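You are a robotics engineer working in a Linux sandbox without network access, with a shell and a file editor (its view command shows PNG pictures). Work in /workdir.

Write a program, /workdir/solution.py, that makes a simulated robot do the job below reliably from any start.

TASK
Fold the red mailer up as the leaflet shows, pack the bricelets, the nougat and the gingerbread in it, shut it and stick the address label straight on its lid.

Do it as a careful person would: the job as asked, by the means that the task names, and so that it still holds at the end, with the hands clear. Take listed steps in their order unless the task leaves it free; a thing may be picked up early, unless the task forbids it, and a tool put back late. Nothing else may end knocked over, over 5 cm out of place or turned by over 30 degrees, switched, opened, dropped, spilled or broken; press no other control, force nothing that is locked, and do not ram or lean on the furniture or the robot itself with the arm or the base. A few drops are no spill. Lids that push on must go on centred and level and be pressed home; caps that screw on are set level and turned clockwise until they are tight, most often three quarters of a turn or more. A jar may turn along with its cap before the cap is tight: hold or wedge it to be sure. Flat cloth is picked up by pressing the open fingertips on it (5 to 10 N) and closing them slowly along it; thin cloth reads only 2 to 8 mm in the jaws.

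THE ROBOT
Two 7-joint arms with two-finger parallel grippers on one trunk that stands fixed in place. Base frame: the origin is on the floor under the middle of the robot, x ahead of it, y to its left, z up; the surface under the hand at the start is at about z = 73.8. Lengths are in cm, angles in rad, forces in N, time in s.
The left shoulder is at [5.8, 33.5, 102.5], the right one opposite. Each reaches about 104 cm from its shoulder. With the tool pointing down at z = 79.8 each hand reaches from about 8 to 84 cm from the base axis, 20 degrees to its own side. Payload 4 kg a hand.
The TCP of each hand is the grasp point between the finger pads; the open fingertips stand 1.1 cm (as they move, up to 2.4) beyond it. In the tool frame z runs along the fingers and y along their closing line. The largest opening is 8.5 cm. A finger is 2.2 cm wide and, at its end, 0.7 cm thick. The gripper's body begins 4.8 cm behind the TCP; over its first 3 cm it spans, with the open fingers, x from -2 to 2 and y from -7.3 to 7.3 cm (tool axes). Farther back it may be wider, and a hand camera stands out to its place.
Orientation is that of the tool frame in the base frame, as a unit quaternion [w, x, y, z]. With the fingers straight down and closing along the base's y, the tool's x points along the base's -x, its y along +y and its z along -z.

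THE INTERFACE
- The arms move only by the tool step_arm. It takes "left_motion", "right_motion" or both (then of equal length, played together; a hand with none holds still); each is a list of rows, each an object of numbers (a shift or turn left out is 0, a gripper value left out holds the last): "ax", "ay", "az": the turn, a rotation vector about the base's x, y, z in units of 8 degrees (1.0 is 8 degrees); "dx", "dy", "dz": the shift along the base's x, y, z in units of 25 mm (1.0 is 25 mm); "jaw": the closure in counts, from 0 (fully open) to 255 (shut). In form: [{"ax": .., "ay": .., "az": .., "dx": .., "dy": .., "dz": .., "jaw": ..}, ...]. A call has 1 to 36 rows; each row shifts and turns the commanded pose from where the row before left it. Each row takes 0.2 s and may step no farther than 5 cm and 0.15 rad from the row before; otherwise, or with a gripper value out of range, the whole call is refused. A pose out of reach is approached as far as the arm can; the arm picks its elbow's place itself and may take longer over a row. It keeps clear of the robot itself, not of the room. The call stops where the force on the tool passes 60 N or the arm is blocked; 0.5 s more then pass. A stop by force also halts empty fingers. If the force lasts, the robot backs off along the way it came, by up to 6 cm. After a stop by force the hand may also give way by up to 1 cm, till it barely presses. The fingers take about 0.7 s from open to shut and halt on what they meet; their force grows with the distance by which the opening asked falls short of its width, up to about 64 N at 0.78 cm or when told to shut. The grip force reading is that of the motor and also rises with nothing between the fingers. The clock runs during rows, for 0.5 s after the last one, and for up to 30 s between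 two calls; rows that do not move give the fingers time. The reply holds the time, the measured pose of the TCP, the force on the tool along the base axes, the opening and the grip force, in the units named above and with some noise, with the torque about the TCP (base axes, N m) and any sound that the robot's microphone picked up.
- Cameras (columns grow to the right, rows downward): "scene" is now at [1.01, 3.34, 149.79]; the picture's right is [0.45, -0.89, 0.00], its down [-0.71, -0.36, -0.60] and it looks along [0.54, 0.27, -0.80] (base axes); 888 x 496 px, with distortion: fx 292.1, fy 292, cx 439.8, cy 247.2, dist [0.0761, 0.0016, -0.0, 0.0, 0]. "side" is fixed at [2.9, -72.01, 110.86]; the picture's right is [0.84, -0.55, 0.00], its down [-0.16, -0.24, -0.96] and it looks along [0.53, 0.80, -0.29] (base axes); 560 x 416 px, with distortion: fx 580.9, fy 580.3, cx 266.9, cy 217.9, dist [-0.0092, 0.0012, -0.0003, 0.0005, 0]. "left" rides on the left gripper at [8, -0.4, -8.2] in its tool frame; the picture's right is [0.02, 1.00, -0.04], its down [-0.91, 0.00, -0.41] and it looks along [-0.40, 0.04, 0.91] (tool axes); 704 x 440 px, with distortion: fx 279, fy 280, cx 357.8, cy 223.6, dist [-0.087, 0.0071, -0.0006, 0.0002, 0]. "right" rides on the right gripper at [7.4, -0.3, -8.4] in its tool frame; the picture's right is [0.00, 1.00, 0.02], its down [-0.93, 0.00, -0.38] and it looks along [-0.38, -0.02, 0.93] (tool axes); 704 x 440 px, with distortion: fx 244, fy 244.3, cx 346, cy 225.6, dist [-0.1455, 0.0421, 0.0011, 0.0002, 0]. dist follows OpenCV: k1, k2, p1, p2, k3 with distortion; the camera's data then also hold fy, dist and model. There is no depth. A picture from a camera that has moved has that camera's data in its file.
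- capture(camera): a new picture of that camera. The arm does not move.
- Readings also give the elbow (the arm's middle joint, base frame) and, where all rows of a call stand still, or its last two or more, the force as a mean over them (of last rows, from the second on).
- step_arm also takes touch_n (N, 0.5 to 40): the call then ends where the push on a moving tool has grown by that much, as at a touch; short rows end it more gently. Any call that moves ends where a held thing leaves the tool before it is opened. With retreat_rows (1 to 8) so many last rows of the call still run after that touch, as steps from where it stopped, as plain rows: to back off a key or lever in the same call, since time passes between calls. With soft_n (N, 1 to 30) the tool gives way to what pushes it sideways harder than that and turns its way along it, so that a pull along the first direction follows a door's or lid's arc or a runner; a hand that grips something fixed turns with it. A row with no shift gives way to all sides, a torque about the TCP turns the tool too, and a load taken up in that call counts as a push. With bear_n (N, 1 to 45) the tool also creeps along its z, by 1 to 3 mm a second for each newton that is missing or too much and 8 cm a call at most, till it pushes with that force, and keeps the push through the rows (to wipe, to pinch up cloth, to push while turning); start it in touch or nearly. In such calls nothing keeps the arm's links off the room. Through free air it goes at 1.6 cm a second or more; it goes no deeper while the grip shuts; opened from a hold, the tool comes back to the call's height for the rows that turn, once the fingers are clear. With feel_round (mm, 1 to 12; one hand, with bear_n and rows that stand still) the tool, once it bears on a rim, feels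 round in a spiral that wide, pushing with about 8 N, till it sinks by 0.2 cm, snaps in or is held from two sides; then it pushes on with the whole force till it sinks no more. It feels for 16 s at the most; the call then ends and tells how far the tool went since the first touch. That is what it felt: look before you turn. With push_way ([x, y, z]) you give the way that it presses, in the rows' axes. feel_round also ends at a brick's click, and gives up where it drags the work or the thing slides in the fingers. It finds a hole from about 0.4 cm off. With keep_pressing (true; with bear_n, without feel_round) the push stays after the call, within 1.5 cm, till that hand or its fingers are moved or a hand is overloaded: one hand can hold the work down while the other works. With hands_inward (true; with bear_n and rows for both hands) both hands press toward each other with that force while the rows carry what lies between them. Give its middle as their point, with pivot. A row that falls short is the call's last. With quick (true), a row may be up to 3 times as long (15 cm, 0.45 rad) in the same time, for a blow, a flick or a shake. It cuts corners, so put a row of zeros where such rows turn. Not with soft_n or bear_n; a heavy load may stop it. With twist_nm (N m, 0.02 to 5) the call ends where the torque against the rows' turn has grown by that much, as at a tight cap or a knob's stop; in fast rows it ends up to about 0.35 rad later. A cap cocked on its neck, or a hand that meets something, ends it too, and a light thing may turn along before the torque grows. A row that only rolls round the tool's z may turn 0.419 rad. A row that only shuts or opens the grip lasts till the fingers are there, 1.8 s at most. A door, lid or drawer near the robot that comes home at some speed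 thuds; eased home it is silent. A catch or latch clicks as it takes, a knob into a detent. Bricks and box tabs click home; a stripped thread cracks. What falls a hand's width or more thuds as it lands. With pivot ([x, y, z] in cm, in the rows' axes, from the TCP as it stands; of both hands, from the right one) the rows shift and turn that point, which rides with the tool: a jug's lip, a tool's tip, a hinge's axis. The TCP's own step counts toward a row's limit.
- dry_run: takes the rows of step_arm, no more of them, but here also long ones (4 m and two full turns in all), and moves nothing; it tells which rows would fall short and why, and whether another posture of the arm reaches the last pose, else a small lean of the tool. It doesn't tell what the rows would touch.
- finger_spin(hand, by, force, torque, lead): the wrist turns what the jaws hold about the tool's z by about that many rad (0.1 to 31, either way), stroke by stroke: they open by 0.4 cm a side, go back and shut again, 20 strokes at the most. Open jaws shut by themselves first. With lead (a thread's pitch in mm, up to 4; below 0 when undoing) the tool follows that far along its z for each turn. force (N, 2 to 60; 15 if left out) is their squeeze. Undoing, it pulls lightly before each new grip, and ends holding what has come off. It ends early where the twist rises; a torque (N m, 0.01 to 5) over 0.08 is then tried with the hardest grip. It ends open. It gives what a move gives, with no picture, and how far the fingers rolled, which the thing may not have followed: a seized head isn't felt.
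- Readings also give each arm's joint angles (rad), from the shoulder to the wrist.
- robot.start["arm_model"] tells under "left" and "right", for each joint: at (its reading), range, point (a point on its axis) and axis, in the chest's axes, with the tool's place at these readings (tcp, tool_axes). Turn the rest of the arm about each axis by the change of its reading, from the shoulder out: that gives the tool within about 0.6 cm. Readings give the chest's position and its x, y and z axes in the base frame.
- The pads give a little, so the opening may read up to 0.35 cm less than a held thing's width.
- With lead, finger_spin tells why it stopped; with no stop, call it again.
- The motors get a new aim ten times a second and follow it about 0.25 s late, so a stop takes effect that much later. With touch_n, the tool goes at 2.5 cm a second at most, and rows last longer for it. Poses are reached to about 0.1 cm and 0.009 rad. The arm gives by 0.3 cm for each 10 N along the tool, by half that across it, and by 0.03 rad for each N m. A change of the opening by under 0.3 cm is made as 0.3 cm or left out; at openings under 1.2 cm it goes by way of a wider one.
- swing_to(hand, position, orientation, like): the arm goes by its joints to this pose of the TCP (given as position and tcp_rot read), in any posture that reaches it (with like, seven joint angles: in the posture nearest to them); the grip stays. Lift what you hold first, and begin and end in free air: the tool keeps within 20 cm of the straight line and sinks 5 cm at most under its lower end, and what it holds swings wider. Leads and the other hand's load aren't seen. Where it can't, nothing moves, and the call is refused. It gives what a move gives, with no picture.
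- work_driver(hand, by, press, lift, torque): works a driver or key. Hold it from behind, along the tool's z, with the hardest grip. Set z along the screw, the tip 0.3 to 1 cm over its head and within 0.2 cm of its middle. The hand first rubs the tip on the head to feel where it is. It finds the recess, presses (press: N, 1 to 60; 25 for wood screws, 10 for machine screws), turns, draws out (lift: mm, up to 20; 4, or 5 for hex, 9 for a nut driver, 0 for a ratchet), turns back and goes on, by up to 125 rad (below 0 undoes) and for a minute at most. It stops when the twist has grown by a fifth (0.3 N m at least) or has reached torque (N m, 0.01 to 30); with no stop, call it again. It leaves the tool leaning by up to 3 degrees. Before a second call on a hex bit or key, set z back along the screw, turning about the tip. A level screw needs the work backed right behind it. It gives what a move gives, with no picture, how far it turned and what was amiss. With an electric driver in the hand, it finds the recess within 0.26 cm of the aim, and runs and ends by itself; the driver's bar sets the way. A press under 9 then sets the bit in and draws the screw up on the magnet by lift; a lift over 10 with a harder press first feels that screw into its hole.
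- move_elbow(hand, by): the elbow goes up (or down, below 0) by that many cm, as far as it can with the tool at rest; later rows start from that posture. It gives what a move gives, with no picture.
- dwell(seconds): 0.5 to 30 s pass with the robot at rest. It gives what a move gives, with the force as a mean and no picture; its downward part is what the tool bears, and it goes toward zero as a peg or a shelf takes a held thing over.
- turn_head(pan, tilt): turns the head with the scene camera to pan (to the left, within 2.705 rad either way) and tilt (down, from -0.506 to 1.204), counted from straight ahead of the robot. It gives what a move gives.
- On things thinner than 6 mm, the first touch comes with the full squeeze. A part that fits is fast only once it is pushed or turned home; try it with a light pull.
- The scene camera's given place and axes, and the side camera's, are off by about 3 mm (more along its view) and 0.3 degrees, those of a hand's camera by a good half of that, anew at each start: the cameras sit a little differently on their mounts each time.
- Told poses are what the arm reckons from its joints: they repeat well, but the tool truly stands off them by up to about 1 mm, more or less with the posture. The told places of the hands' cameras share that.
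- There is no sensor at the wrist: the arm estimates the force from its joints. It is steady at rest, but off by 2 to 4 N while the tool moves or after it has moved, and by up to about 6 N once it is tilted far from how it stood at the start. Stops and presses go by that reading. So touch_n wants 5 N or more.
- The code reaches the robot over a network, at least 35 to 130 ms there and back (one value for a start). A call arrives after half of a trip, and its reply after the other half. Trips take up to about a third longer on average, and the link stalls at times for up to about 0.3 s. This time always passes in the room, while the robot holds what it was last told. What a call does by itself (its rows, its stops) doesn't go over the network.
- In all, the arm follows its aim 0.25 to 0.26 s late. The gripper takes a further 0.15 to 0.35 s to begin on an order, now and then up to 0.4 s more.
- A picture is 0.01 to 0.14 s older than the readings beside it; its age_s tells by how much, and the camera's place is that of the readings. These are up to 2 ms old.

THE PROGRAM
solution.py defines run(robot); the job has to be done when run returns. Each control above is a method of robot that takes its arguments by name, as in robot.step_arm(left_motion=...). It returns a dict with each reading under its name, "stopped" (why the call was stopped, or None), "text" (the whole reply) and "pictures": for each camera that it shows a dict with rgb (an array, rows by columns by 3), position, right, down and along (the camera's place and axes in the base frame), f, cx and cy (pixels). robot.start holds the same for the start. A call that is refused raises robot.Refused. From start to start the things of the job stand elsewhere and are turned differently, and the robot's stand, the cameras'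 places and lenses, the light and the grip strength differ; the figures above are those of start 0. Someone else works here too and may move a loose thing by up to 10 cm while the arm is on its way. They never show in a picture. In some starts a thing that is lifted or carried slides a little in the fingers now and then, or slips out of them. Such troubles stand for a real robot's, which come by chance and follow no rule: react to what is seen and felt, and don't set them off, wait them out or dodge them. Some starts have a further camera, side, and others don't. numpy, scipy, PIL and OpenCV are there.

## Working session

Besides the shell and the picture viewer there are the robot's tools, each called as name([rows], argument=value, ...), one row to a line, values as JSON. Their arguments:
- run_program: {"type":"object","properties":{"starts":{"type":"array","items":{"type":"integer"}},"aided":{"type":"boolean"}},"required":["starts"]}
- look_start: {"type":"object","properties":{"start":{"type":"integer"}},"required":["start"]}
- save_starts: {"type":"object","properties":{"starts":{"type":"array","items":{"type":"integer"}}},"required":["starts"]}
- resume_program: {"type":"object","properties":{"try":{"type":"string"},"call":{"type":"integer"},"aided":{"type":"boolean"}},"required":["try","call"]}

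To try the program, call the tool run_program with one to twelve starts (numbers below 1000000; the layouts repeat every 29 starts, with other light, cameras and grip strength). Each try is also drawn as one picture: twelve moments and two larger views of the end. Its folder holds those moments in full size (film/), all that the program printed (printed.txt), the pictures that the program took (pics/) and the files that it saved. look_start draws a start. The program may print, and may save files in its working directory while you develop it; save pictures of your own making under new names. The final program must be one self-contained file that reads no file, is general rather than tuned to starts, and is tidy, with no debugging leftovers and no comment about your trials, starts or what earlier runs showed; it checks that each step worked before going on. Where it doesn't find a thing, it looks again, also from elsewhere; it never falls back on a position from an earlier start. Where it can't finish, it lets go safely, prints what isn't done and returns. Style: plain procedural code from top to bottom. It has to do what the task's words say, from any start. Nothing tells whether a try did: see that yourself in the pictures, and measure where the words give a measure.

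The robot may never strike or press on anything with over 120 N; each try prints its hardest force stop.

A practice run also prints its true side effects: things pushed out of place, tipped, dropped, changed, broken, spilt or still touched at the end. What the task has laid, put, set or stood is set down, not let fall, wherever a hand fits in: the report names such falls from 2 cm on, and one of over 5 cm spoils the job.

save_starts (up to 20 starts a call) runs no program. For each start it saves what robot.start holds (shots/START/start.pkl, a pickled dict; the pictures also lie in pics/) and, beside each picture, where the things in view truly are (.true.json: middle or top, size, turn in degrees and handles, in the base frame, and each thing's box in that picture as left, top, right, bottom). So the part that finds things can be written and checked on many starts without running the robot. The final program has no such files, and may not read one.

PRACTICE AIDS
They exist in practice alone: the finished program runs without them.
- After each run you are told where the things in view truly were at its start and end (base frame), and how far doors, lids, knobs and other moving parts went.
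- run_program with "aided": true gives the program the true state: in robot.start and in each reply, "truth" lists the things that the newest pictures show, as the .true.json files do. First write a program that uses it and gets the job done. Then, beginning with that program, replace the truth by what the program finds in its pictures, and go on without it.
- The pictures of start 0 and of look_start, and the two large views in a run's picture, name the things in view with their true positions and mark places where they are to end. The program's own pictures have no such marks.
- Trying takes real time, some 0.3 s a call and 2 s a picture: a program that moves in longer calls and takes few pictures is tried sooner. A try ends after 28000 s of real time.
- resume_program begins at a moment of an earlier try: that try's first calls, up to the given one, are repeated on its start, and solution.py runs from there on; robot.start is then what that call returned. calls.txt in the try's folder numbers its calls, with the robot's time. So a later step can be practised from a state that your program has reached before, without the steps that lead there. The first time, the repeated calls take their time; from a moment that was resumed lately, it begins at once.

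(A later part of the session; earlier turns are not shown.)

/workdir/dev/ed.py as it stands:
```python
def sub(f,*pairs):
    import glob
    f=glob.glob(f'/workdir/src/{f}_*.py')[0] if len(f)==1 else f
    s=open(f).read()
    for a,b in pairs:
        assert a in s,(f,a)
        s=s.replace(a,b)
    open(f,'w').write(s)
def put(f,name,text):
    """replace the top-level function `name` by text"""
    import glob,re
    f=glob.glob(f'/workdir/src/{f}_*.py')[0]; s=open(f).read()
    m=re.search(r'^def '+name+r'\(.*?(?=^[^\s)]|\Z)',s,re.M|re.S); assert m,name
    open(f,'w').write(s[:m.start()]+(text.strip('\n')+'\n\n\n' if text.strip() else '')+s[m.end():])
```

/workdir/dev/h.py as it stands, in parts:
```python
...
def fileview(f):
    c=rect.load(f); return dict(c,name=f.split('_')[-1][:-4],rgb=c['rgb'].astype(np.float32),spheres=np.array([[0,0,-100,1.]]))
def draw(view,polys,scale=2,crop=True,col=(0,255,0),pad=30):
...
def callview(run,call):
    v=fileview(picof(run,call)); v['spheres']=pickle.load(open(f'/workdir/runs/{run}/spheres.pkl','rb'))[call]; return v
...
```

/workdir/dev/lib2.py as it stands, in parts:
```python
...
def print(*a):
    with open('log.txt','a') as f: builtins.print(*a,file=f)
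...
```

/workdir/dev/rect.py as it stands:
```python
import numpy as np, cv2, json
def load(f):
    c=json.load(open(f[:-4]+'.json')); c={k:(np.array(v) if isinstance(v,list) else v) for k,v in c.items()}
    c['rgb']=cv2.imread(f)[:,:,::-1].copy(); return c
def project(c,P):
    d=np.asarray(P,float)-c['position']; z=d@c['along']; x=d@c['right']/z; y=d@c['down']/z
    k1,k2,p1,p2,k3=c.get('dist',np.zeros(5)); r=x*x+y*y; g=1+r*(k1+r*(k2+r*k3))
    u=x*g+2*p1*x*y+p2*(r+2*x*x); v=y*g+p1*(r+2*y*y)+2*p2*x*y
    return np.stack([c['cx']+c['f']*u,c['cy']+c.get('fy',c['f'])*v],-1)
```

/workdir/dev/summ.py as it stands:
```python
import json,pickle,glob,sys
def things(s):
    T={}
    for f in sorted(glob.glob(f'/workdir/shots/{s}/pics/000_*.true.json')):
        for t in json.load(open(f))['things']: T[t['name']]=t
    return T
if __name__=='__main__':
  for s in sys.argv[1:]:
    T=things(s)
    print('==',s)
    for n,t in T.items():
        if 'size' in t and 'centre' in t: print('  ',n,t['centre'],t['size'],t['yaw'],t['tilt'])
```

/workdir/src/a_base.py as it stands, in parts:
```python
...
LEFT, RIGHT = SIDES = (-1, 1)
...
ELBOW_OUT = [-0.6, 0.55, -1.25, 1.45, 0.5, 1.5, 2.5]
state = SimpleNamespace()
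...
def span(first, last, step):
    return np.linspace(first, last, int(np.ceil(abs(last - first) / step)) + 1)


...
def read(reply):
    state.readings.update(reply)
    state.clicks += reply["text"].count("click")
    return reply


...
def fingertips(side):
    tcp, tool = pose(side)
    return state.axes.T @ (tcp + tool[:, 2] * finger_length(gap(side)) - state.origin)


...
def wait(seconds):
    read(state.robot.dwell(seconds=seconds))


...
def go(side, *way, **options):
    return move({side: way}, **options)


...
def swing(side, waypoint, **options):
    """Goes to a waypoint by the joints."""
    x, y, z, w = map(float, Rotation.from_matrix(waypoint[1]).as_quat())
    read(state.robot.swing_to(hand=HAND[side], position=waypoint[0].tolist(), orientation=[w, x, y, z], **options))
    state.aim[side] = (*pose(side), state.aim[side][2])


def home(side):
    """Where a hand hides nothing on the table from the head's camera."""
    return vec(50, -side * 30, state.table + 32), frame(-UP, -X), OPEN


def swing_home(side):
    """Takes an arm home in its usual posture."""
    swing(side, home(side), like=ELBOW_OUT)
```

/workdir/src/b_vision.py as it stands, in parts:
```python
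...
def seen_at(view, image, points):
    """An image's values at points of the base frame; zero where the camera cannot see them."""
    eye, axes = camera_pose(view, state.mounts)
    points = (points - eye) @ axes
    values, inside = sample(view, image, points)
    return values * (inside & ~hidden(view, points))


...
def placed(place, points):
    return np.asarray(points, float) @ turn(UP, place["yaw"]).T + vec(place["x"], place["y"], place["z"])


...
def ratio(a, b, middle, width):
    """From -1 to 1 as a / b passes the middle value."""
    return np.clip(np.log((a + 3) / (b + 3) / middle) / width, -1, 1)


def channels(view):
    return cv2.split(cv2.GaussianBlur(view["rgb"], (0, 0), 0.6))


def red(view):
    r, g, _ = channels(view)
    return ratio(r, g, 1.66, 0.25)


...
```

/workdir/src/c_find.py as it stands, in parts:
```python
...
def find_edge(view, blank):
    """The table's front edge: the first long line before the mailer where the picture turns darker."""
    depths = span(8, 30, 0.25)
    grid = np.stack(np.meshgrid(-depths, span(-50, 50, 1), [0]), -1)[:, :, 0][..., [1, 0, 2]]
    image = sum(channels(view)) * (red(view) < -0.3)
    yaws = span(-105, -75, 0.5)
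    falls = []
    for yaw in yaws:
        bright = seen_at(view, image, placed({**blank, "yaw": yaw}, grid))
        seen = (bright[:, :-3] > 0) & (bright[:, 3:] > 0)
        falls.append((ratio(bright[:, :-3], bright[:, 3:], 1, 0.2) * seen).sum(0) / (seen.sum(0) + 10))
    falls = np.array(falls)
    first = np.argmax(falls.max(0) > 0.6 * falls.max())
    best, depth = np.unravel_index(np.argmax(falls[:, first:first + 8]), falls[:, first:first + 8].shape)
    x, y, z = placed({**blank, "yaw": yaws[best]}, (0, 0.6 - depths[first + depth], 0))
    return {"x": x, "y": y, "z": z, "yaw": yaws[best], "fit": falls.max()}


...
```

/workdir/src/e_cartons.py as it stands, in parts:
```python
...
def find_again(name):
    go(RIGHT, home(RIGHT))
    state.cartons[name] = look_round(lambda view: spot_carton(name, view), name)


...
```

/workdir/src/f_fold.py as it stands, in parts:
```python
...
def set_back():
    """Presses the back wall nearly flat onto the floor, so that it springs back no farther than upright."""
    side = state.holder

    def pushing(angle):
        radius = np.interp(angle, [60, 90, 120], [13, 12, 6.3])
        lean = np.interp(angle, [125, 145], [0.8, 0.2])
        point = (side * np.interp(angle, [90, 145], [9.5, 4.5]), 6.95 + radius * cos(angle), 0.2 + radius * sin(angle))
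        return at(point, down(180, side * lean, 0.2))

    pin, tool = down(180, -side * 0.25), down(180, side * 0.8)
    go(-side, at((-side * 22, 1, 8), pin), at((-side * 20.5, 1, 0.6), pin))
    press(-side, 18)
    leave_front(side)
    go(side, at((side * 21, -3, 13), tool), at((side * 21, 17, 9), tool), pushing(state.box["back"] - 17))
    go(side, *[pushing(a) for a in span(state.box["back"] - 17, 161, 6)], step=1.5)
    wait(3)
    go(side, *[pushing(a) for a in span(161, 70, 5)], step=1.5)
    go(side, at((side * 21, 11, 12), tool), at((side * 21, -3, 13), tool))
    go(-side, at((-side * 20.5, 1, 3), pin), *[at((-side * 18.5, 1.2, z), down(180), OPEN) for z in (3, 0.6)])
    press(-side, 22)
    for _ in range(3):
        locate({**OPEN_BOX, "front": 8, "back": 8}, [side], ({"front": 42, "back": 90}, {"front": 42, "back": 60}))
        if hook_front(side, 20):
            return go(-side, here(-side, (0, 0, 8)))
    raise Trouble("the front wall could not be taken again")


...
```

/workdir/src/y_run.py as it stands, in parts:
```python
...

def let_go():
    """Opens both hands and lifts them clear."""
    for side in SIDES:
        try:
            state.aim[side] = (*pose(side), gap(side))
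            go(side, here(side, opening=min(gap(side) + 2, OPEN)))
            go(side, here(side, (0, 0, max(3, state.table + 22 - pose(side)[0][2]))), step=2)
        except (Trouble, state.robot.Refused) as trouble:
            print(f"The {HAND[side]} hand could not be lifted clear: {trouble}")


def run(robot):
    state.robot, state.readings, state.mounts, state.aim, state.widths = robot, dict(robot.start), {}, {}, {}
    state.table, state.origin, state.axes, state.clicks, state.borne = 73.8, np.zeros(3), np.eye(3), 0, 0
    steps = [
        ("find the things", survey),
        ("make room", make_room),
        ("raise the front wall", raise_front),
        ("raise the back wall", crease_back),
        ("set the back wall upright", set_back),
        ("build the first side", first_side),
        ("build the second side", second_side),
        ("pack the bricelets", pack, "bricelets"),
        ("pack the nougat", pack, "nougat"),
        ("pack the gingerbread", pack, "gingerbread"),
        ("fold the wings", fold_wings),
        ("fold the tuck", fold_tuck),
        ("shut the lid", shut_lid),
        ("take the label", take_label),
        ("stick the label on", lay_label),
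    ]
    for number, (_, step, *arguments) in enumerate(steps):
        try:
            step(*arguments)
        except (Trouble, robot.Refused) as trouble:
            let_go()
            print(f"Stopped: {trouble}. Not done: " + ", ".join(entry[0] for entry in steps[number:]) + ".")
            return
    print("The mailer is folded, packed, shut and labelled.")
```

```bash
cd /workdir && for st in 5 6; do W=150 dev/lg 058 66 $st 'roll_in|clamp|lock|TEXT'; done
```

```text
#109 roll_in:1172 R(13.6 -1.5 10.8) g6.81/0.1 F(-1 0 0) | (0.0 -0.1 0.1) 0 bw=86 fw=90 rbe=89 rfe=91 riw=4 row=86 rwt=4
#110 roll_in:1173 R(7.5 -1.6 6.5) g6.81/0.4 F(0 1 2) | (0.0 -0.1 0.1) 0 bw=86 fw=90 rbe=90 rfe=91 riw=13 row=90 rwt=72
#111 roll_in:1174 R(7.5 -1.5 4.5) g3.99/0.4 F(0 0 1) | (0.0 -0.2 0.1) -1 bw=86 fw=90 rbe=90 rfe=90 riw=24 row=90 rwt=104
#112 clamp_side:1179 R(8.4 -1.5 4.3) g2.16/0.4 F(-3 -1 0) | (0.0 -0.2 0.1) -1 bw=86 fw=90 rbe=90 rfe=90 riw=48 row=90 rwt=103
#113 clamp_side:1181 R(8.5 -1.4 2.8) g1.89/1.6 F(-1 -1 3) | (0.0 -0.2 0.1) -1 bw=86 fw=90 rbe=90 rfe=90 riw=60 row=90 rwt=104
#114 clamp_side:1182 R(8.8 -1.5 2.8) g1.65/72.9 F(-5 -1 4) | (0.1 -0.3 0.1) -1 bw=86 fw=90 rbe=90 rfe=90 riw=72 row=89 rwt=95
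#115 clamp_side:1184 L(-4.9 -6.1 4.4) g0.21/76.9 F(2 0 5) R(8.8 -1.5 2.8) g1.56/70.1 F(-3 -1 4) | (0.1 -0.3 0.1) -1 bw=86 fw=90 rbe=90 rfe=90 riw=77 r
#116 clamp_side:1184 L(-4.9 -6.1 4.4) g0.21/77.0 F(2 0 5) R(8.8 -1.5 2.8) g1.53/69.3 F(-3 -1 4) | (0.1 -0.3 0.1) -1 bw=86 fw=90 rbe=90 rfe=90 riw=78 r
#117 clamp_side:1184 L(-4.9 -6.1 4.4) g0.21/77.1 F(2 0 5) R(8.9 -1.5 2.8) g1.53/68.2 F(-3 -1 4) | (0.1 -0.3 0.1) -1 bw=86 fw=90 rbe=90 rfe=90 riw=78 r
#118 clamp_side:1189 R(9.2 -1.5 2.5) g2.49/0.0 F(-1 -3 -1) | (0.0 -0.3 0.1) -1 bw=86 fw=90 rbe=90 rfe=90 riw=89 row=89 rwt=82
#119 clamp_side:1181 R(8.6 -1.5 2.5) g1.77/0.4 F(2 -1 0) | (0.0 -0.3 0.1) -1 bw=86 fw=90 rbe=90 rfe=90 riw=89 row=89 rwt=82
#120 clamp_side:1182 R(9.2 -1.6 2.5) g0.63/83.6 F(0 0 -2) | (0.0 -0.3 0.1) -1 bw=86 fw=90 rbe=90 rfe=90 riw=82 row=90 rwt=98
!TEXT heard: click, click
#121 clamp_side:1184 L(-5.0 -6.1 4.4) g0.21/76.6 F(0 0 6) R(9.2 -1.6 2.5) g0.63/84.1 F(2 -1 -2) | (0.0 -0.3 0.1) -1 bw=86 fw=90 rbe=90 rfe=90 riw=83 r
#122 clamp_side:1186 R(9.2 -1.6 2.5) g0.63/83.6 F(3 -3 7) | (0.0 -0.3 0.1) -1 bw=86 fw=90 rbe=90 rfe=90 riw=83 row=90 rwt=98
#123 clamp_side:1187 R(9.2 -1.6 2.5) g0.63/71.2 F(1 -1 -2) | (0.0 -0.3 0.1) -1 bw=87 fw=90 rbe=90 rfe=90 riw=84 row=90 rwt=97
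#124 clamp_side:1188 R(9.1 -1.5 1.8) g3.00/0.2 F(0 -1 0) | (0.0 -0.2 0.1) -1 bw=87 fw=90 rbe=90 rfe=90 riw=84 row=90 rwt=96
#125 lock_side:1197 R(9.1 -1.5 8.5) g3.00/0.0 F(-1 0 0) | (0.1 -0.2 0.1) -1 fw=90 rbe=90 rfe=90 riw=84 row=90 rwt=96
#126 lock_side:1198 R(9.0 -1.5 8.2) g0.00/66.9 F(-1 -1 -1) | (0.1 -0.2 0.1) -1 fw=90 rbe=90 rfe=90 riw=84 row=90 rwt=96
#127 lock_side:1202 R(9.0 -1.5 10.0) g5.04/0.0 F(1 1 0) | (0.1 -0.2 0.1) -1 fw=90 rbe=90 rfe=90 riw=84 row=90 rwt=96
#128 lock_side:1204 R(22.0 -5.0 14.0) g4.05/0.0 F(1 -1 -1) | (0.1 -0.3 0.1) -1 bw=87 fw=90 lbe=-18 rfe=90
#160 roll_in:1172 L(-13.6 -1.5 10.8) g6.75/0.1 F(1 -2 -1) | (0.3 -0.3 0.1) 2 fw=90 liw=4 low=84 lwt=4 rbe=90 rfe=90 riw=84 row=90 rwt=96
#161 roll_in:1173 L(-7.5 -1.4 6.4) g6.81/0.2 F(2 -2 2) | (0.2 -0.3 0.1) 2 fw=90 lbe=90 lfe=90 liw=13 low=90 lwt=73 rfe=90 riw=84 row=90 rwt=96
#162 roll_in:1174 L(-7.5 -1.6 4.6) g4.20/1.1 F(3 -2 0) | (0.2 -0.3 0.1) 2 fw=90 lbe=90 lfe=90 liw=29 low=89 lwt=101 rfe=90 riw=84 row=90 rwt=96
#163 clamp_side:1179 L(-8.4 -1.5 4.3) g2.13/1.6 F(3 -1 -1) | (0.2 -0.3 0.1) 2 fw=90 lbe=90 lfe=90 liw=57 low=89 lwt=100 rfe=90 riw=84 row=90 rwt=96
#164 clamp_side:1181 L(-8.4 -1.4 2.9) g1.83/1.7 F(4 -3 4) | (0.2 -0.3 0.1) 2 fw=90 lbe=90 lfe=90 liw=65 low=90 lwt=101 rfe=90 riw=84 row=90 rwt=96
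#165 clamp_side:1182 L(-8.9 -1.4 3.1) g0.63/84.1 F(6 -1 7) | (0.1 -0.3 0.1) 1 t1 fw=91 lbe=90 lfe=90 liw=106 low=90 lwt=74 rfe=90 riw=84 row=90 rwt=96
#166 clamp_side:1184 L(-8.9 -1.4 3.0) g0.63/84.1 F(5 -1 7) R(5.3 -6.0 4.4) g0.21/77.8 F(-3 -1 7) | (0.2 -0.3 0.1) 1 t1 fw=91 lbe=90 lfe=90 liw=106 low
#167 clamp_side:1186 L(-8.9 -1.4 3.0) g0.63/83.5 F(5 -2 14) | (0.2 -0.4 0.1) 1 fw=91 lbe=90 lfe=90 liw=106 low=90 lwt=74 rfe=90 riw=84 row=90 rwt=96
#168 clamp_side:1187 L(-8.9 -1.4 3.0) g0.63/73.9 F(2 -3 -1) | (0.2 -0.3 0.1) 1 fw=91 lbe=90 lfe=90 liw=105 low=90 lwt=75 rfe=90 riw=84 row=90 rwt=96
#169 clamp_side:1188 L(-9.3 -1.6 1.6) g3.00/0.0 F(1 -2 1) | (0.2 -0.4 0.1) 2 fw=91 lbe=90 lfe=90 liw=100 low=90 lwt=79 rfe=90 riw=84 row=90 rwt=96
#170 lock_side:1197 L(-9.2 -1.5 8.4) g3.00/0.0 F(1 0 1) | (0.2 -0.4 0.1) 2 fw=91 lfe=90 liw=100 low=90 lwt=80 rfe=90 riw=84 row=90 rwt=96
#171 lock_side:1198 L(-9.1 -1.5 8.0) g0.00/67.4 F(1 -1 1) | (0.3 -0.3 0.1) 2 fw=91 lfe=90 liw=99 low=90 lwt=80 rfe=90 riw=84 row=90 rwt=96
#172 lock_side:1201 L(-9.0 -1.4 7.4) g0.00/66.8 F(1 -1 5) | (0.3 -0.3 0.1) 2 fw=90 lbe=90 lfe=90 liw=91 low=90 lwt=88 rfe=90 riw=84 row=90 rwt=96
!TEXT heard: click, click
#173 lock_side:1202 L(-9.0 -1.5 9.9) g5.01/0.0 F(1 -1 1) | (0.3 -0.3 0.1) 2 fw=90 lfe=90 liw=91 low=90 lwt=88 rfe=90 riw=84 row=90 rwt=96
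#174 lock_side:1204 L(-22.0 -5.0 13.9) g3.99/0.0 F(1 -2 -1) | (0.2 -0.4 0.1) 2 bw=89 fw=90 rbe=90 rfe=90 riw=84 row=90 rwt=96
```

```bash
cd /workdir && for s in 67 58 59 69; do echo $s; W=150 dev/lg 058 $s 4 | sed -n '6,11p'; done; for r in 054_start31 054_start32 054_start34 054_start35 054_start36 054_start37 054_start39 054_start40 058_start58 058_start59 058_start60 058_start62 058_start66 058_start67 058_start69; do echo -n "$r "; grep set_back runs/$r/log.txt | grep -o 'bw=[0-9]*' | sort -t= -k2 -n | tail -1 | tr '\n' ' '; grep -E 'fold_ears|stand_back|roll_in' runs/$r/log.txt | grep -oE 'roll_in|bw=[0-9]*' | uniq | tr '\n' ' ' | sed 's/bw=//g; s/roll_in/r/g'; echo; done
```

```text
67
#92 leave_front:1002 L(-5.1 -5.7 4.4) g3.99/0.8 F(0 -1 -2) | (-0.1 0.2 0.2) 0 fw=74
#93 leave_front:1003 L(-8.1 -5.7 12.3) g3.99/0.1 F(-1 0 -2) | (-0.1 0.4 0.2) -1 fw=37
#94 set_back:1071 L(-9.4 17.4 7.8) g0.00/26.6 F(2 1 -3) | (-0.1 0.4 0.2) -1 bw=53
#95 set_back:1072 L(-4.6 1.6 3.6) g0.00/26.6 F(-2 5 17) | (0.1 -0.0 0.2) 1 bw=145 lbe=-3 lid=2 rbe=-3
#96 set_back:1073 L(-4.5 1.4 3.3) g0.00/26.9 F(-2 4 12) R(20.5 1.2 0.2) g0.00/29.7 F(3 -3 15) | (0.1 -0.0 0.2) 1 bw=148 fw=37 lbe=-10 lid=2 rbe=-10
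#97 set_back:1074 L(-9.5 11.3 12.2) g0.00/26.2 F(2 -1 -2) | (0.1 -0.1 0.2) 1 
58
#121 leave_front:1002 R(4.8 -5.7 4.4) g3.99/0.1 F(1 -2 -2) | (0.0 0.2 0.2) 0 bw=51 fw=73
#122 leave_front:1003 R(7.8 -5.6 12.5) g3.99/0.0 F(2 -1 -2) | (0.1 0.3 0.2) 0 fw=37
#123 set_back:1071 R(9.4 17.5 7.5) g0.00/39.5 F(1 0 -2) | (0.0 0.2 0.2) 0 bw=53
#124 set_back:1072 R(4.5 1.5 3.3) g0.00/41.9 F(1 6 12) | (0.0 -0.2 0.2) -1 bw=147 fw=37 lbe=-7 rbe=-7
#125 set_back:1073 L(-20.4 1.1 0.2) g0.00/41.5 F(1 -3 16) R(4.5 1.2 2.8) g0.00/41.9 F(2 3 7) | (0.0 -0.3 0.2) -1 bw=152 fw=37 lbe=-25 rbe=-25
#126 set_back:1074 R(9.6 11.3 12.1) g0.00/39.3 F(0 -2 -2) | (0.0 -0.3 0.2) -1 lbe=-9 rbe=-9
59
#122 press:213 L(-20.5 1.0 0.2) g0.00/56.2 F(-1 -5 16) | (0.2 0.3 0.1) 0 fw=90
#123 leave_front:1002 R(5.3 -5.5 4.4) g4.00/1.0 F(0 -3 0) | (0.2 0.3 0.1) 0 fw=74
#124 leave_front:1003 R(8.3 -5.5 12.4) g4.00/0.1 F(0 -2 -1) | (0.2 0.4 0.1) 0 fw=35
#125 set_back:1071 R(9.5 17.6 7.6) g0.00/55.9 F(-1 -3 0) | (0.2 0.3 0.1) 0 bw=52
#126 set_back:1072 R(4.8 1.4 3.1) g0.00/59.7 F(4 2 15) | (0.2 0.3 0.1) 0 bw=152 fw=35 lbe=-19 lid=2 rbe=-19
#127 set_back:1073 L(-20.5 1.0 0.2) g0.00/55.9 F(-2 -5 16) R(4.8 1.1 2.5) g0.00/56.1 F(2 1 5) | (0.2 0.3 0.1) 0 bw=158 fw=35 lbe=-48 lid=2 rbe=-48
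69
#92 leave_front:1002 L(-5.2 -5.8 4.4) g4.00/0.3 F(-1 -2 -1) | (-0.1 0.3 0.1) 0 fw=72
#93 leave_front:1003 L(-8.1 -5.8 12.4) g4.00/0.1 F(0 -1 0) | (-0.1 0.5 0.1) -1 fw=35
#94 set_back:1071 L(-9.4 17.7 7.5) g0.00/24.5 F(-1 -1 0) | (-0.0 0.4 0.1) 0 bw=53
#95 set_back:1072 L(-4.7 1.5 3.3) g0.00/22.8 F(-6 4 17) | (-0.0 0.2 0.1) 0 bw=149 fw=35 lbe=-7 lid=2 rbe=-7
#96 set_back:1073 L(-4.7 1.2 2.9) g0.00/23.4 F(-6 2 11) R(20.4 1.1 0.2) g0.00/26.7 F(1 -2 16) | (-0.0 0.2 0.1) 0 bw=153 fw=35 lbe=-26 lid=2 rbe=-26
#97 set_back:1074 L(-9.5 11.3 12.0) g0.00/23.7 F(-1 -1 -1) | (-0.0 0.2 0.1) 0 lbe=-10 rbe=-10
054_start31 bw=155 88 72 73 92 90 r 85 r 85 r 86 r 86 r 86 r 86 r 86 r 86 r 86 84 91 r 85 
054_start32 bw=157 91 80 79 92 r 88 r 88 r 87 r 87 r 87 r 87 r 87 r 87 r 87 r 87 r 87 r 87 r 87 r 87 r 87 r 87 r 87 r 87 r 87 r 87 r 87 r 87 r 87 r 87 r 87 r 87 r 87 r 87 r 87 r 87 84 91 r 89 
054_start34 bw=150 84 70 69 92 86 r 80 r 81 r 83 r 86 r 86 r 86 r 86 r 86 r 86 84 91 r 86 
054_start35 bw=148 82 75 74 92 84 92 84 r 80 r 84 r 86 r 86 r 85 r 85 r 85 r 85 83 84 91 r 84 
054_start36 bw=152 86 75 74 92 88 r 82 r 82 r 86 r 86 r 86 r 86 r 86 r 86 r 86 r 86 r 86 r 86 r 86 r 86 r 86 r 86 84 91 r 86 
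054_start37 bw=158 91 80 92 r 88 r 88 r 88 r 88 r 88 r 88 r 88 r 88 r 88 r 88 r 88 r 88 r 88 r 88 r 88 r 88 r 88 87 
054_start39 bw=156 89 79 78 92 91 r 86 r 86 r 86 r 86 r 86 r 86 r 86 r 86 r 86 r 86 r 86 r 86 r 86 r 86 r 86 r 86 84 91 r 89 
054_start40 bw=159 93 80 92 r 87 r 87 r 87 r 87 r 87 r 87 r 87 r 87 r 87 84 r 86 
058_start58 bw=152 85 74 72 92 87 86 r 82 r 82 r 84 88 r 
058_start59 bw=158 90 80 92 91 r 86 r 86 r 86 88 r 
058_start60 bw=153 86 69 92 88 r 82 r 84 88 r 
058_start62 bw=157 90 79 78 79 92 r 87 r 87 r 87 88 r 
058_start66 bw=156 90 77 78 92 91 r 86 r 86 r 86 88 r 
058_start67 bw=148 83 66 92 85 92 85 r 79 r 80 
058_start69 bw=153 87 69 68 92 88 r 83 r 83 r 85 88 r 
```

```bash
cd /workdir && grep -E '=edge|=cal' runs/058_start64/log.txt; grep -h '=edge' runs/054*/log.txt runs/058*/log.txt | awk '{print $6}' | tr '\n' ' '; ls runs/058_start64/pics | tail -14; cat dev/h.py; tail -12 runs/058_start60/log.txt | cut -c1-200; tail -5 runs/058_start60/joints.txt
```

```text
=cal x=58.05 y=1.17 z=74.88 yaw=-92.4 fit=0.98 [58.1, 1.1, 75.0]
=edge x=44.44 y=2.12 z=74.88 yaw=-94.0 fit=0.58
=edge x=44.69 y=2.10 z=74.88 yaw=-94.0 fit=0.55
=edge x=44.44 y=2.12 z=74.88 yaw=-94.0 fit=0.55
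=edge x=45.68 y=2.03 z=74.88 yaw=-94.0 fit=0.54
=edge x=45.93 y=2.01 z=74.88 yaw=-94.0 fit=0.46
fit=0.57 fit=0.57 fit=0.58 fit=0.78 fit=0.87 fit=0.89 fit=0.83 fit=0.79 fit=0.87 fit=0.79 fit=0.84 fit=0.86 fit=0.70 fit=0.59 fit=0.61 fit=0.90 fit=0.58 fit=0.55 fit=0.55 fit=0.54 fit=0.46 fit=0.89 fit=0.62 fit=0.89 025_scene.json
025_scene.png
026_scene.json
026_scene.png
027_scene.json
027_scene.png
029_scene.json
029_scene.png
032_scene.json
032_scene.png
034_left.json
034_left.png
035_right.json
035_right.png
"""offline harness"""
import sys,glob,pickle,time,json; sys.path.insert(0,'/workdir/dev')
import numpy as np
np.set_printoptions(precision=2,suppress=True,linewidth=200)
for f in sorted(glob.glob('/workdir/src/[a-y]_*.py')): exec(compile(open(f).read(),f,'exec'),globals())
from summ import things
import rect
def startviews(s):
    d=pickle.load(open(f'/workdir/shots/{s}/start.pkl','rb')); state.readings=dict(d); state.mounts={}; state.table=73.8
    return {n:dict(p,name=n,rgb=np.asarray(p['rgb'],np.float32),spheres=robot_spheres()) for n,p in d['pictures'].items()}
def fileview(f):
    c=rect.load(f); return dict(c,name=f.split('_')[-1][:-4],rgb=c['rgb'].astype(np.float32),spheres=np.array([[0,0,-100,1.]]))
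def draw(view,polys,scale=2,crop=True,col=(0,255,0),pad=30):
    eye,ax=camera_pose(view,state.mounts); c=dict(view,position=eye,right=ax[:,0],down=ax[:,1],along=ax[:,2])
    im=cv2.resize(view['rgb'].astype(np.uint8),None,fx=scale,fy=scale,interpolation=cv2.INTER_CUBIC); Q=[]
    for p in polys:
        P=np.vstack([np.linspace(a,b,8) for a,b in zip(p,np.roll(p,-1,0))]); d=(P-eye)@ax; P=P[d[:,2]>0.45*np.linalg.norm(d,axis=1)]
        if len(P)<2: continue
        q=(rect.project(c,P)+0.5)*scale-0.5; Q.append(q)
        cv2.polylines(im,[(q*8).astype(np.int32)],False,col,1,cv2.LINE_AA,3)
    if crop and Q:
        Q=np.vstack(Q); a=np.maximum(Q.min(0)-pad*scale,0).astype(int); b=(Q.max(0)+pad*scale).astype(int); im=im[a[1]:b[1],a[0]:b[0]]
    return im
def sheet(ims,out,cols=3,w=600):
    ims=[cv2.resize(m,None,fx=w/max(m.shape[:2]),fy=w/max(m.shape[:2]),interpolation=cv2.INTER_AREA) for m in ims if m.size]
    h=max(m.shape[0] for m in ims); W=np.zeros((h*((len(ims)+cols-1)//cols),w*cols+2,3),np.uint8)
    for i,m in enumerate(ims): W[h*(i//cols):h*(i//cols)+m.shape[0],w*(i%cols):w*(i%cols)+m.shape[1]]=m
    cv2.imwrite(out,W[:,:,::-1])
def show(p): return ' '.join(f"{k if isinstance(k,str) else k[0]+str(k[1])}={v:.2f}" for k,v in p.items())
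def picof(run,call):
    """picture file of a capture call"""
    d=glob.glob(f'/workdir/runs/{run}')[0]
    caps=[int(l.split()[0]) for l in open(f'{d}/calls.txt') if l.strip().endswith('capture')]
    fs=[f for f in sorted(glob.glob(f'{d}/pics/*.png')) if not f.split('/')[-1].startswith('000')]
    return fs[caps.index(call)-len(caps)]
def callview(run,call):
    v=fileview(picof(run,call)); v['spheres']=pickle.load(open(f'/workdir/runs/{run}/spheres.pkl','rb'))[call]; return v
def loadstate(run,n):
    d=pickle.load(open(f'/workdir/runs/{run}/state{n}.pkl','rb')); vars(state).update(d)
             ~~~~~~~~~~~~~~~~~~^^^^^^
           ~~~~~~~~~~~~^^
Refused: it found no way there; nothing moved

#433 let_go:1481 L(-12.9 -4.5 14.9) g3.49/0.0 F(-2 -5 2) | (0.0 -0.1 0.1) -0 t0 fw=89 lbe=90 lfe=90 liw=91 llw=97 low=90 lwt=88 lid=91 rwt=88 tf=88
#434 let_go:1482 L(-12.9 -4.6 20.9) g3.49/0.2 F(1 -4 1) | (0.0 -0.1 0.1) -0 t0 bw=91 lbe=90 lfe=90 liw=91 llw=97 low=90 lwt=88 lid=91 rlw=96 rwt=88
#435 let_go:1481 R(0.1 3.2 22.3) g8.53/0.0 F(2 1 0) | (0.0 -0.1 0.1) -0 t0 bw=91 lbe=90 lfe=90 liw=91 llw=97 low=90 lwt=88 lid=91 rlw=96 rwt=88
#436 let_go:1482 R(0.1 3.2 25.5) g8.53/0.1 F(3 -1 -0) | (0.0 -0.1 0.1) -0 t0 bw=91 fw=89 lbe=90 lfe=90 liw=91 llw=97 low=90 lwt=88 lid=91 rwt=88
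428 lay_label -0.754 0.96 -1.051 2.297 -2.424 0.295 -1.056 0.501 0.77 -0.017 0.909 0.012 1.461 -1.965
433 let_go -0.759 0.962 -1.052 2.297 -2.421 0.29 -1.056 0.499 0.768 -0.017 0.913 0.01 1.459 -1.963
434 let_go -0.88 0.892 -1.285 2.255 -2.426 0.101 -1.178 0.499 0.768 -0.017 0.911 0.01 1.459 -1.963
435 let_go -0.88 0.895 -1.285 2.255 -2.424 0.103 -1.176 0.499 0.768 -0.017 0.913 0.01 1.459 -1.963
436 let_go -0.88 0.895 -1.285 2.255 -2.424 0.103 -1.176 0.501 0.763 -0.014 0.824 0.007 1.552 -1.962
```

```bash
cd /workdir && python3 - <<'E'
exec(open('dev/h.py').read())
v=fileview('runs/058_start64/pics/027_scene.png'); state.mounts={}
e=dict(x=44.44,y=2.12,z=74.88,yaw=-94)
im=draw(v,[placed(e,[(-50,0,0),(50,0,0)])],1,False)
cv2.imwrite('/tmp/e64.png',im[:,:,::-1])
E
grep '=edge' runs/054_start31/log.txt runs/058_start60/log.txt runs/058_start67/log.txt runs/050_start6/log.txt runs/054_start35/log.txt runs/050_start2/log.txt
```

```text
runs/054_start31/log.txt:=edge x=36.68 y=-10.47 z=74.85 yaw=-84.5 fit=0.57
runs/054_start31/log.txt:=edge x=36.69 y=-10.58 z=74.85 yaw=-84.0 fit=0.57
runs/054_start31/log.txt:=edge x=36.69 y=-10.58 z=74.85 yaw=-84.0 fit=0.58
runs/054_start31/log.txt:=edge x=37.43 y=-10.40 z=74.85 yaw=-84.5 fit=0.78
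runs/058_start60/log.txt:=edge x=36.85 y=-10.59 z=74.90 yaw=-84.0 fit=0.59
runs/058_start60/log.txt:=edge x=36.85 y=-10.59 z=74.90 yaw=-84.0 fit=0.61
runs/058_start67/log.txt:=edge x=41.39 y=-1.88 z=73.75 yaw=-96.5 fit=0.62
runs/050_start6/log.txt:=edge x=44.70 y=2.16 z=74.93 yaw=-94.5 fit=0.63
runs/054_start35/log.txt:=edge x=44.66 y=2.11 z=74.81 yaw=-94.0 fit=0.83
runs/050_start2/log.txt:=edge x=36.75 y=-10.53 z=74.90 yaw=-84.5 fit=0.72
```

View /tmp/e64.png

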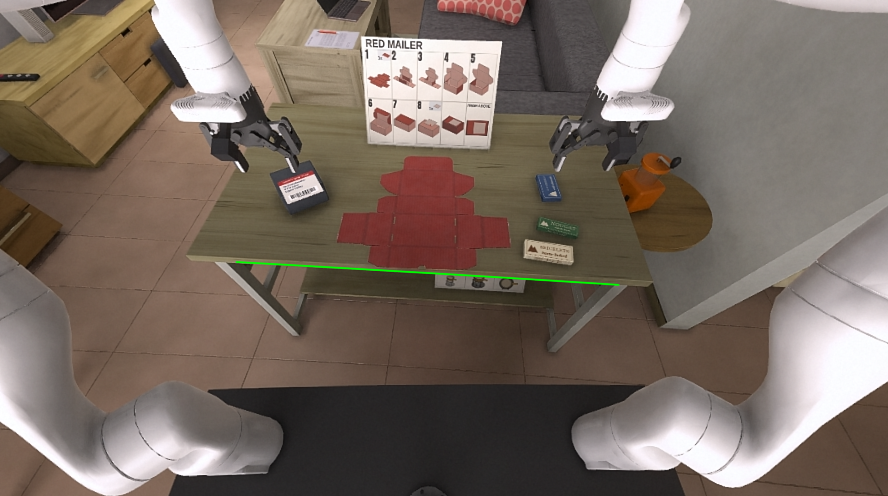

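```bash
cd /workdir && cat > /tmp/t.py <<'E'
exec(open('dev/h.py').read())
import re,os
for d in sorted(glob.glob('runs/05[048]_start*')):
    run=d.split('/')[-1]; L=open(d+'/log.txt').read()
    m=re.search(r'=cal x=(\S+) y=(\S+) z=(\S+) yaw=(\S+)',L); blank=dict(zip(('x','y','z','yaw'),map(float,m.groups())))
    n=int(re.findall(r'#(\d+) calibrate',L)[-1])+3; state.mounts={}
    view=callview(run,n)
    depths = span(8, 30, 0.25)
    grid = np.stack(np.meshgrid(-depths, span(-50, 50, 1), [0]), -1)[:, :, 0][..., [1, 0, 2]]
    image = sum(channels(view)) * (red(view) < -0.3); falls=[]
    for yaw in span(-105, -75, 0.5):
        bright = seen_at(view, image, placed({**blank, "yaw": yaw}, grid))
        seen = (bright[:, :-3] > 0) & (bright[:, 3:] > 0)
        falls.append((ratio(bright[:, :-3], bright[:, 3:], 1, 0.2) * seen).sum(0) / (seen.sum(0) + 10))
    F=np.array(falls); f=F.max(0); first=np.argmax(f>0.6*f.max()); k=first+np.argmax(f[first:first+8]); b=F[:,k].argmax()
    print(run,'depth %.2f'%depths[k],'peak %.2f before %.2f max %.2f'%(f[k],f[:max(1,k-6)].max(),f.max()),' '.join('%d'%(100*x) for x in F[b,k-4:k+16:2]))
E
python3 /tmp/t.py
```

```text
050_start2 depth 13.25 peak 0.71 before 0.28 max 0.71 18 67 71 0 -7 0 -3 -44 16 48
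050_start5 depth 13.50 peak 0.76 before 0.16 max 0.89 -68 38 75 54 -3 -47 -35 41 0 1
050_start6 depth 13.50 peak 0.67 before 0.21 max 0.67 9 33 66 45 0 0 0 -4 2 20
050_start7 depth 15.25 peak 0.81 before 0.14 max 0.81 -26 37 81 65 8 -2 -16 -17 -5 4
050_start8 depth 14.75 peak 0.78 before 0.16 max 0.86 -54 65 78 10 -31 -9 -5 -1 -1 0
050_start9 depth 17.75 peak 0.76 before 0.20 max 0.76 10 59 75 7 -10 0 17 14 -19 -18
054_start31 depth 12.00 peak 0.59 before 0.14 max 0.59 -32 11 59 50 -7 -4 0 -3 -42 28
054_start32 depth 14.50 peak 0.80 before 0.25 max 0.88 -54 56 79 64 33 -2 -20 -7 -4 -1
054_start34 depth 13.25 peak 0.58 before 0.14 max 0.90 -38 17 57 43 -5 -45 -23 33 6 -41
054_start35 depth 13.75 peak 0.82 before 0.25 max 0.82 10 42 82 53 1 -4 -5 -7 -7 9
054_start36 depth 14.75 peak 0.79 before 0.16 max 0.79 -14 62 78 29 15 13 -16 -16 -10 -3
054_start37 depth 15.25 peak 0.80 before 0.13 max 0.89 -83 7 79 66 -29 -11 -7 1 -1 -4
054_start39 depth 13.50 peak 0.79 before 0.25 max 0.79 12 25 78 68 5 -2 -2 -6 2 13
054_start40 depth 13.25 peak 0.58 before 0.22 max 0.90 -27 14 57 39 -27 -19 -6 -7 -6 -4
058_start58 depth 16.25 peak 0.80 before 0.20 max 0.90 -19 24 80 61 8 -3 -4 -5 -3 0
058_start59 depth 14.00 peak 0.75 before 0.18 max 0.75 -15 14 75 67 -25 -16 -13 -5 2 -48
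058_start60 depth 13.25 peak 0.62 before 0.18 max 0.62 -67 17 62 54 -8 -3 0 -6 -48 21
058_start62 depth 16.00 peak 0.60 before 0.14 max 0.90 -70 0 60 24 -17 -5 -1 -1 0 0
058_start64 depth 13.50 peak 0.53 before 0.21 max 0.53 -8 23 53 34 2 5 0 -1 -4 10
058_start66 depth 15.25 peak 0.75 before 0.17 max 0.88 2 63 74 12 -37 -12 -10 -3 -4 -3
058_start67 depth 17.00 peak 0.63 before 0.20 max 0.63 -5 34 62 29 -10 -6 16 20 -10 -16
058_start69 depth 13.75 peak 0.70 before 0.22 max 0.89 -56 2 70 28 -32 -10 -6 -4 -2 -3
```

```bash
cd /workdir && python3 - <<'E'
exec(open('dev/ed.py').read())
sub('c',('first = np.argmax(falls.max(0) > 0.6 * falls.max())','first = np.argmax(falls.max(0) > min(0.4, 0.85 * falls.max()))'),
('"fit": falls.max()}','"fit": 1.8 * falls.max()}'))
sub('f',('''161, 6)], step=1.5)
    wait(3)
''','''161, 6)], step=1.5)
    for _ in range(8):
        wait(2.5)
        if fingertips(side)[2] < 2.6:
            break
'''))
put('a','swing_home','''
def swing_home(side):
    """Takes an arm home in its usual posture, if need be by way of another one."""
    try:
        swing(side, home(side), like=ELBOW_OUT)
    except state.robot.Refused:
        swing(side, home(side))
        swing(side, home(side), like=ELBOW_OUT)
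''')
sub('h',('''    for side in SIDES:
        swing_home(side)
    if seen["fit"] < 0.5''','''    go(RIGHT, home(RIGHT))
    if seen["fit"] < 0.5'''))
sub('y',('''    print("The mailer is folded''','''    let_go()
    print("The mailer is folded'''),('state.table + 22','state.table + 25'))
E
dev/grips 058; for f in runs/058*/log.txt; do echo $f $(grep -E '^!' $f | grep -v 'heard: click' | sed -E 's/row [0-9]+//' | cut -c1-60 | sort | uniq -c | tr '\n' ';' | tr -s ' '); done; grep -c 'peel_label.*L(' runs/058*/log.txt
```

```text
58: | b5.2 5.43 5.13/8.4  | n3.8 3.93 3.69/11.6  | g5.2 5.37 5.13/13.4  | b5.2 5.37 5.13/10.4  | n3.8 3.87 3.63/13.8  | g5.2 5.31 5.13/14.4 L0.15/1.1 L0.15/0.3 L0.03/44.3 L0.03/44.1 
59: | b5.2 5.43 5.07/15.5  | n3.8 3.81 3.56/12.5  | g5.2 5.32 5.07/23.1  | b5.2 5.32 4.96/8.2  | n3.8 3.84 3.56/10.6  | g5.2 5.35 5.07/19.6 L0.36/0.0 L0.28/0.0 L0.03/61.9 L0.03/61.8 
60: | b5.2 5.47 5.11/5.9  | n3.9 4.18 3.67/3.2  | b5.2 5.44 5.08/20.6  | b5.2 5.40 5.04/5.6  | n3.9 4.03 3.67/5.9  | g6.0 6.12 5.83/9.9 L0.32/0.0 L0.29/0.0 L0.04/50.6 L0.04/50.8 
62: | n4.3 4.52/0.2 4.12/9.1  | g5.4 5.39 5.25/17.9  | b5.2 5.31 5.08/11.6  | n4.3 4.35 4.12/8.7  | g5.4 5.57 5.28/8.4 L0.20/0.1 L0.23/0.0 L0.03/35.9 L0.17/35.4 
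64:
66: | b5.2 5.43 5.07/8.7  | n4.0 4.20 3.84/7.9  | g5.5 5.64 5.40/10.6 L0.24/0.0 L0.03/33.0 L0.03/32.2 
67: | g5.1 5.32 5.05/6.4 
69: | n3.9 4.08 3.80/6.8  | b5.2 5.49 5.12/5.3  | n3.9 4.11 3.85/5.5  | g5.9 6.11 5.80/5.2 L0.21/0.0 L0.23/0.0 L0.05/25.1 L0.05/25.3 
runs/058_start58/log.txt 1 !STOP stopped in (left hand): the force on the tool changed; 1 !STOP stopped in (left hand): the held thing left the tool;;
runs/058_start59/log.txt 1 !STOP stopped in (left hand): the force on the tool changed; 1 !lowfit x=53.70 y=-5.89 z=74.10 yaw=-91.2 front=90.0 back=87;
runs/058_start60/log.txt 1 !FAIL home(side), like=ELBOW_OUT); 1 !REFUSED swing_to swing_home 231 it found no way there; noth; 1 !STOP stopped in (right hand): the force on the tool change; 2 !STOP stopped in (right hand): the held thing left the tool;
runs/058_start62/log.txt 1 !STOP stopped in (right hand): the force on the tool change; 1 !lowfit x=52.81 y=-6.77 z=74.60 yaw=-88.8 front=90.0 back=92;
runs/058_start64/log.txt 1 !FAIL Traceback (most recent call last):; 1 !STOP stopped in (left hand): the force on the tool changed;
runs/058_start66/log.txt 1 !STOP stopped in (right hand): the force on the tool change;
runs/058_start67/log.txt 1 !FAIL Traceback (most recent call last):; 1 !STOP stopped in (right hand): the force on the tool change;
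runs/058_start69/log.txt 1 !STOP stopped in (left hand): the force on the tool changed;
runs/058_start58/log.txt:12
runs/058_start59/log.txt:12
runs/058_start60/log.txt:12
runs/058_start62/log.txt:12
runs/058_start64/log.txt:0
runs/058_start66/log.txt:10
runs/058_start67/log.txt:0
runs/058_start69/log.txt:12
```

```bash
cd /workdir && grep -B2 -A1 lowfit runs/058_start59/log.txt runs/058_start62/log.txt | cut -c1-20,26-135; dev/mk
```

```text
runs/058_start59/log#164 raise_flap:1150 L(-10.1 -1.5 11.6) g0.00/56.2 F(1 -1 -2) | (0.0 0.1 0.1) 1 t0 fw=70 lbe=89 lfe=90 liw=6 l
runs/058_start59/log#165 raise_flap:1151 R(5.2 -5.6 4.5) g0.20/63.9 F(-0 -1 2) | (0.1 0.1 0.1) 1 t0 bw=86 fw=90 lbe=89 lfe=90 liw=
runs/058_start59/log!lowfit x=53.70 y=-5.89 z=74.10 yaw=-91.2 front=90.0 back=87.1 lid=8.8 tuck=-9.2 front ear-1=88.0 back ear-1=8
runs/058_start59/log=box x=53.34 y=-5.88 yaw=-90.3 outer-1=89.3 fit=0.63 | (0.2 0.2 0.1) 0 t0 bw=86 fw=90 lbe=89 lfe=90 liw=5 low=
--
runs/058_start62/log#151 raise_flap:1150 R(10.0 -1.6 11.6) g0.00/35.9 F(3 -0 -2) | (-0.1 -0.0 0.1) -0 t0 fw=70 rbe=89 rfe=90 riw=6
runs/058_start62/log#152 raise_flap:1151 L(-5.0 -5.8 4.4) g0.20/37.9 F(2 -2 3) | (0.0 -0.0 0.1) -0 t0 bw=87 fw=90 rbe=89 rfe=90 ri
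runs/058_start62/log!lowfit x=52.81 y=-6.77 z=74.60 yaw=-88.8 front=90.0 back=92.2 lid=0.6 tuck=-1.7 front ear1=88.0 back ear1=85.
runs/058_start62/log=box x=52.16 y=-6.80 yaw=-90.2 outer1=90.3 fit=0.77 | (-0.0 0.1 0.1) 0 t0 bw=87 fw=90 rbe=89 rfe=90 riw=5 row=
```

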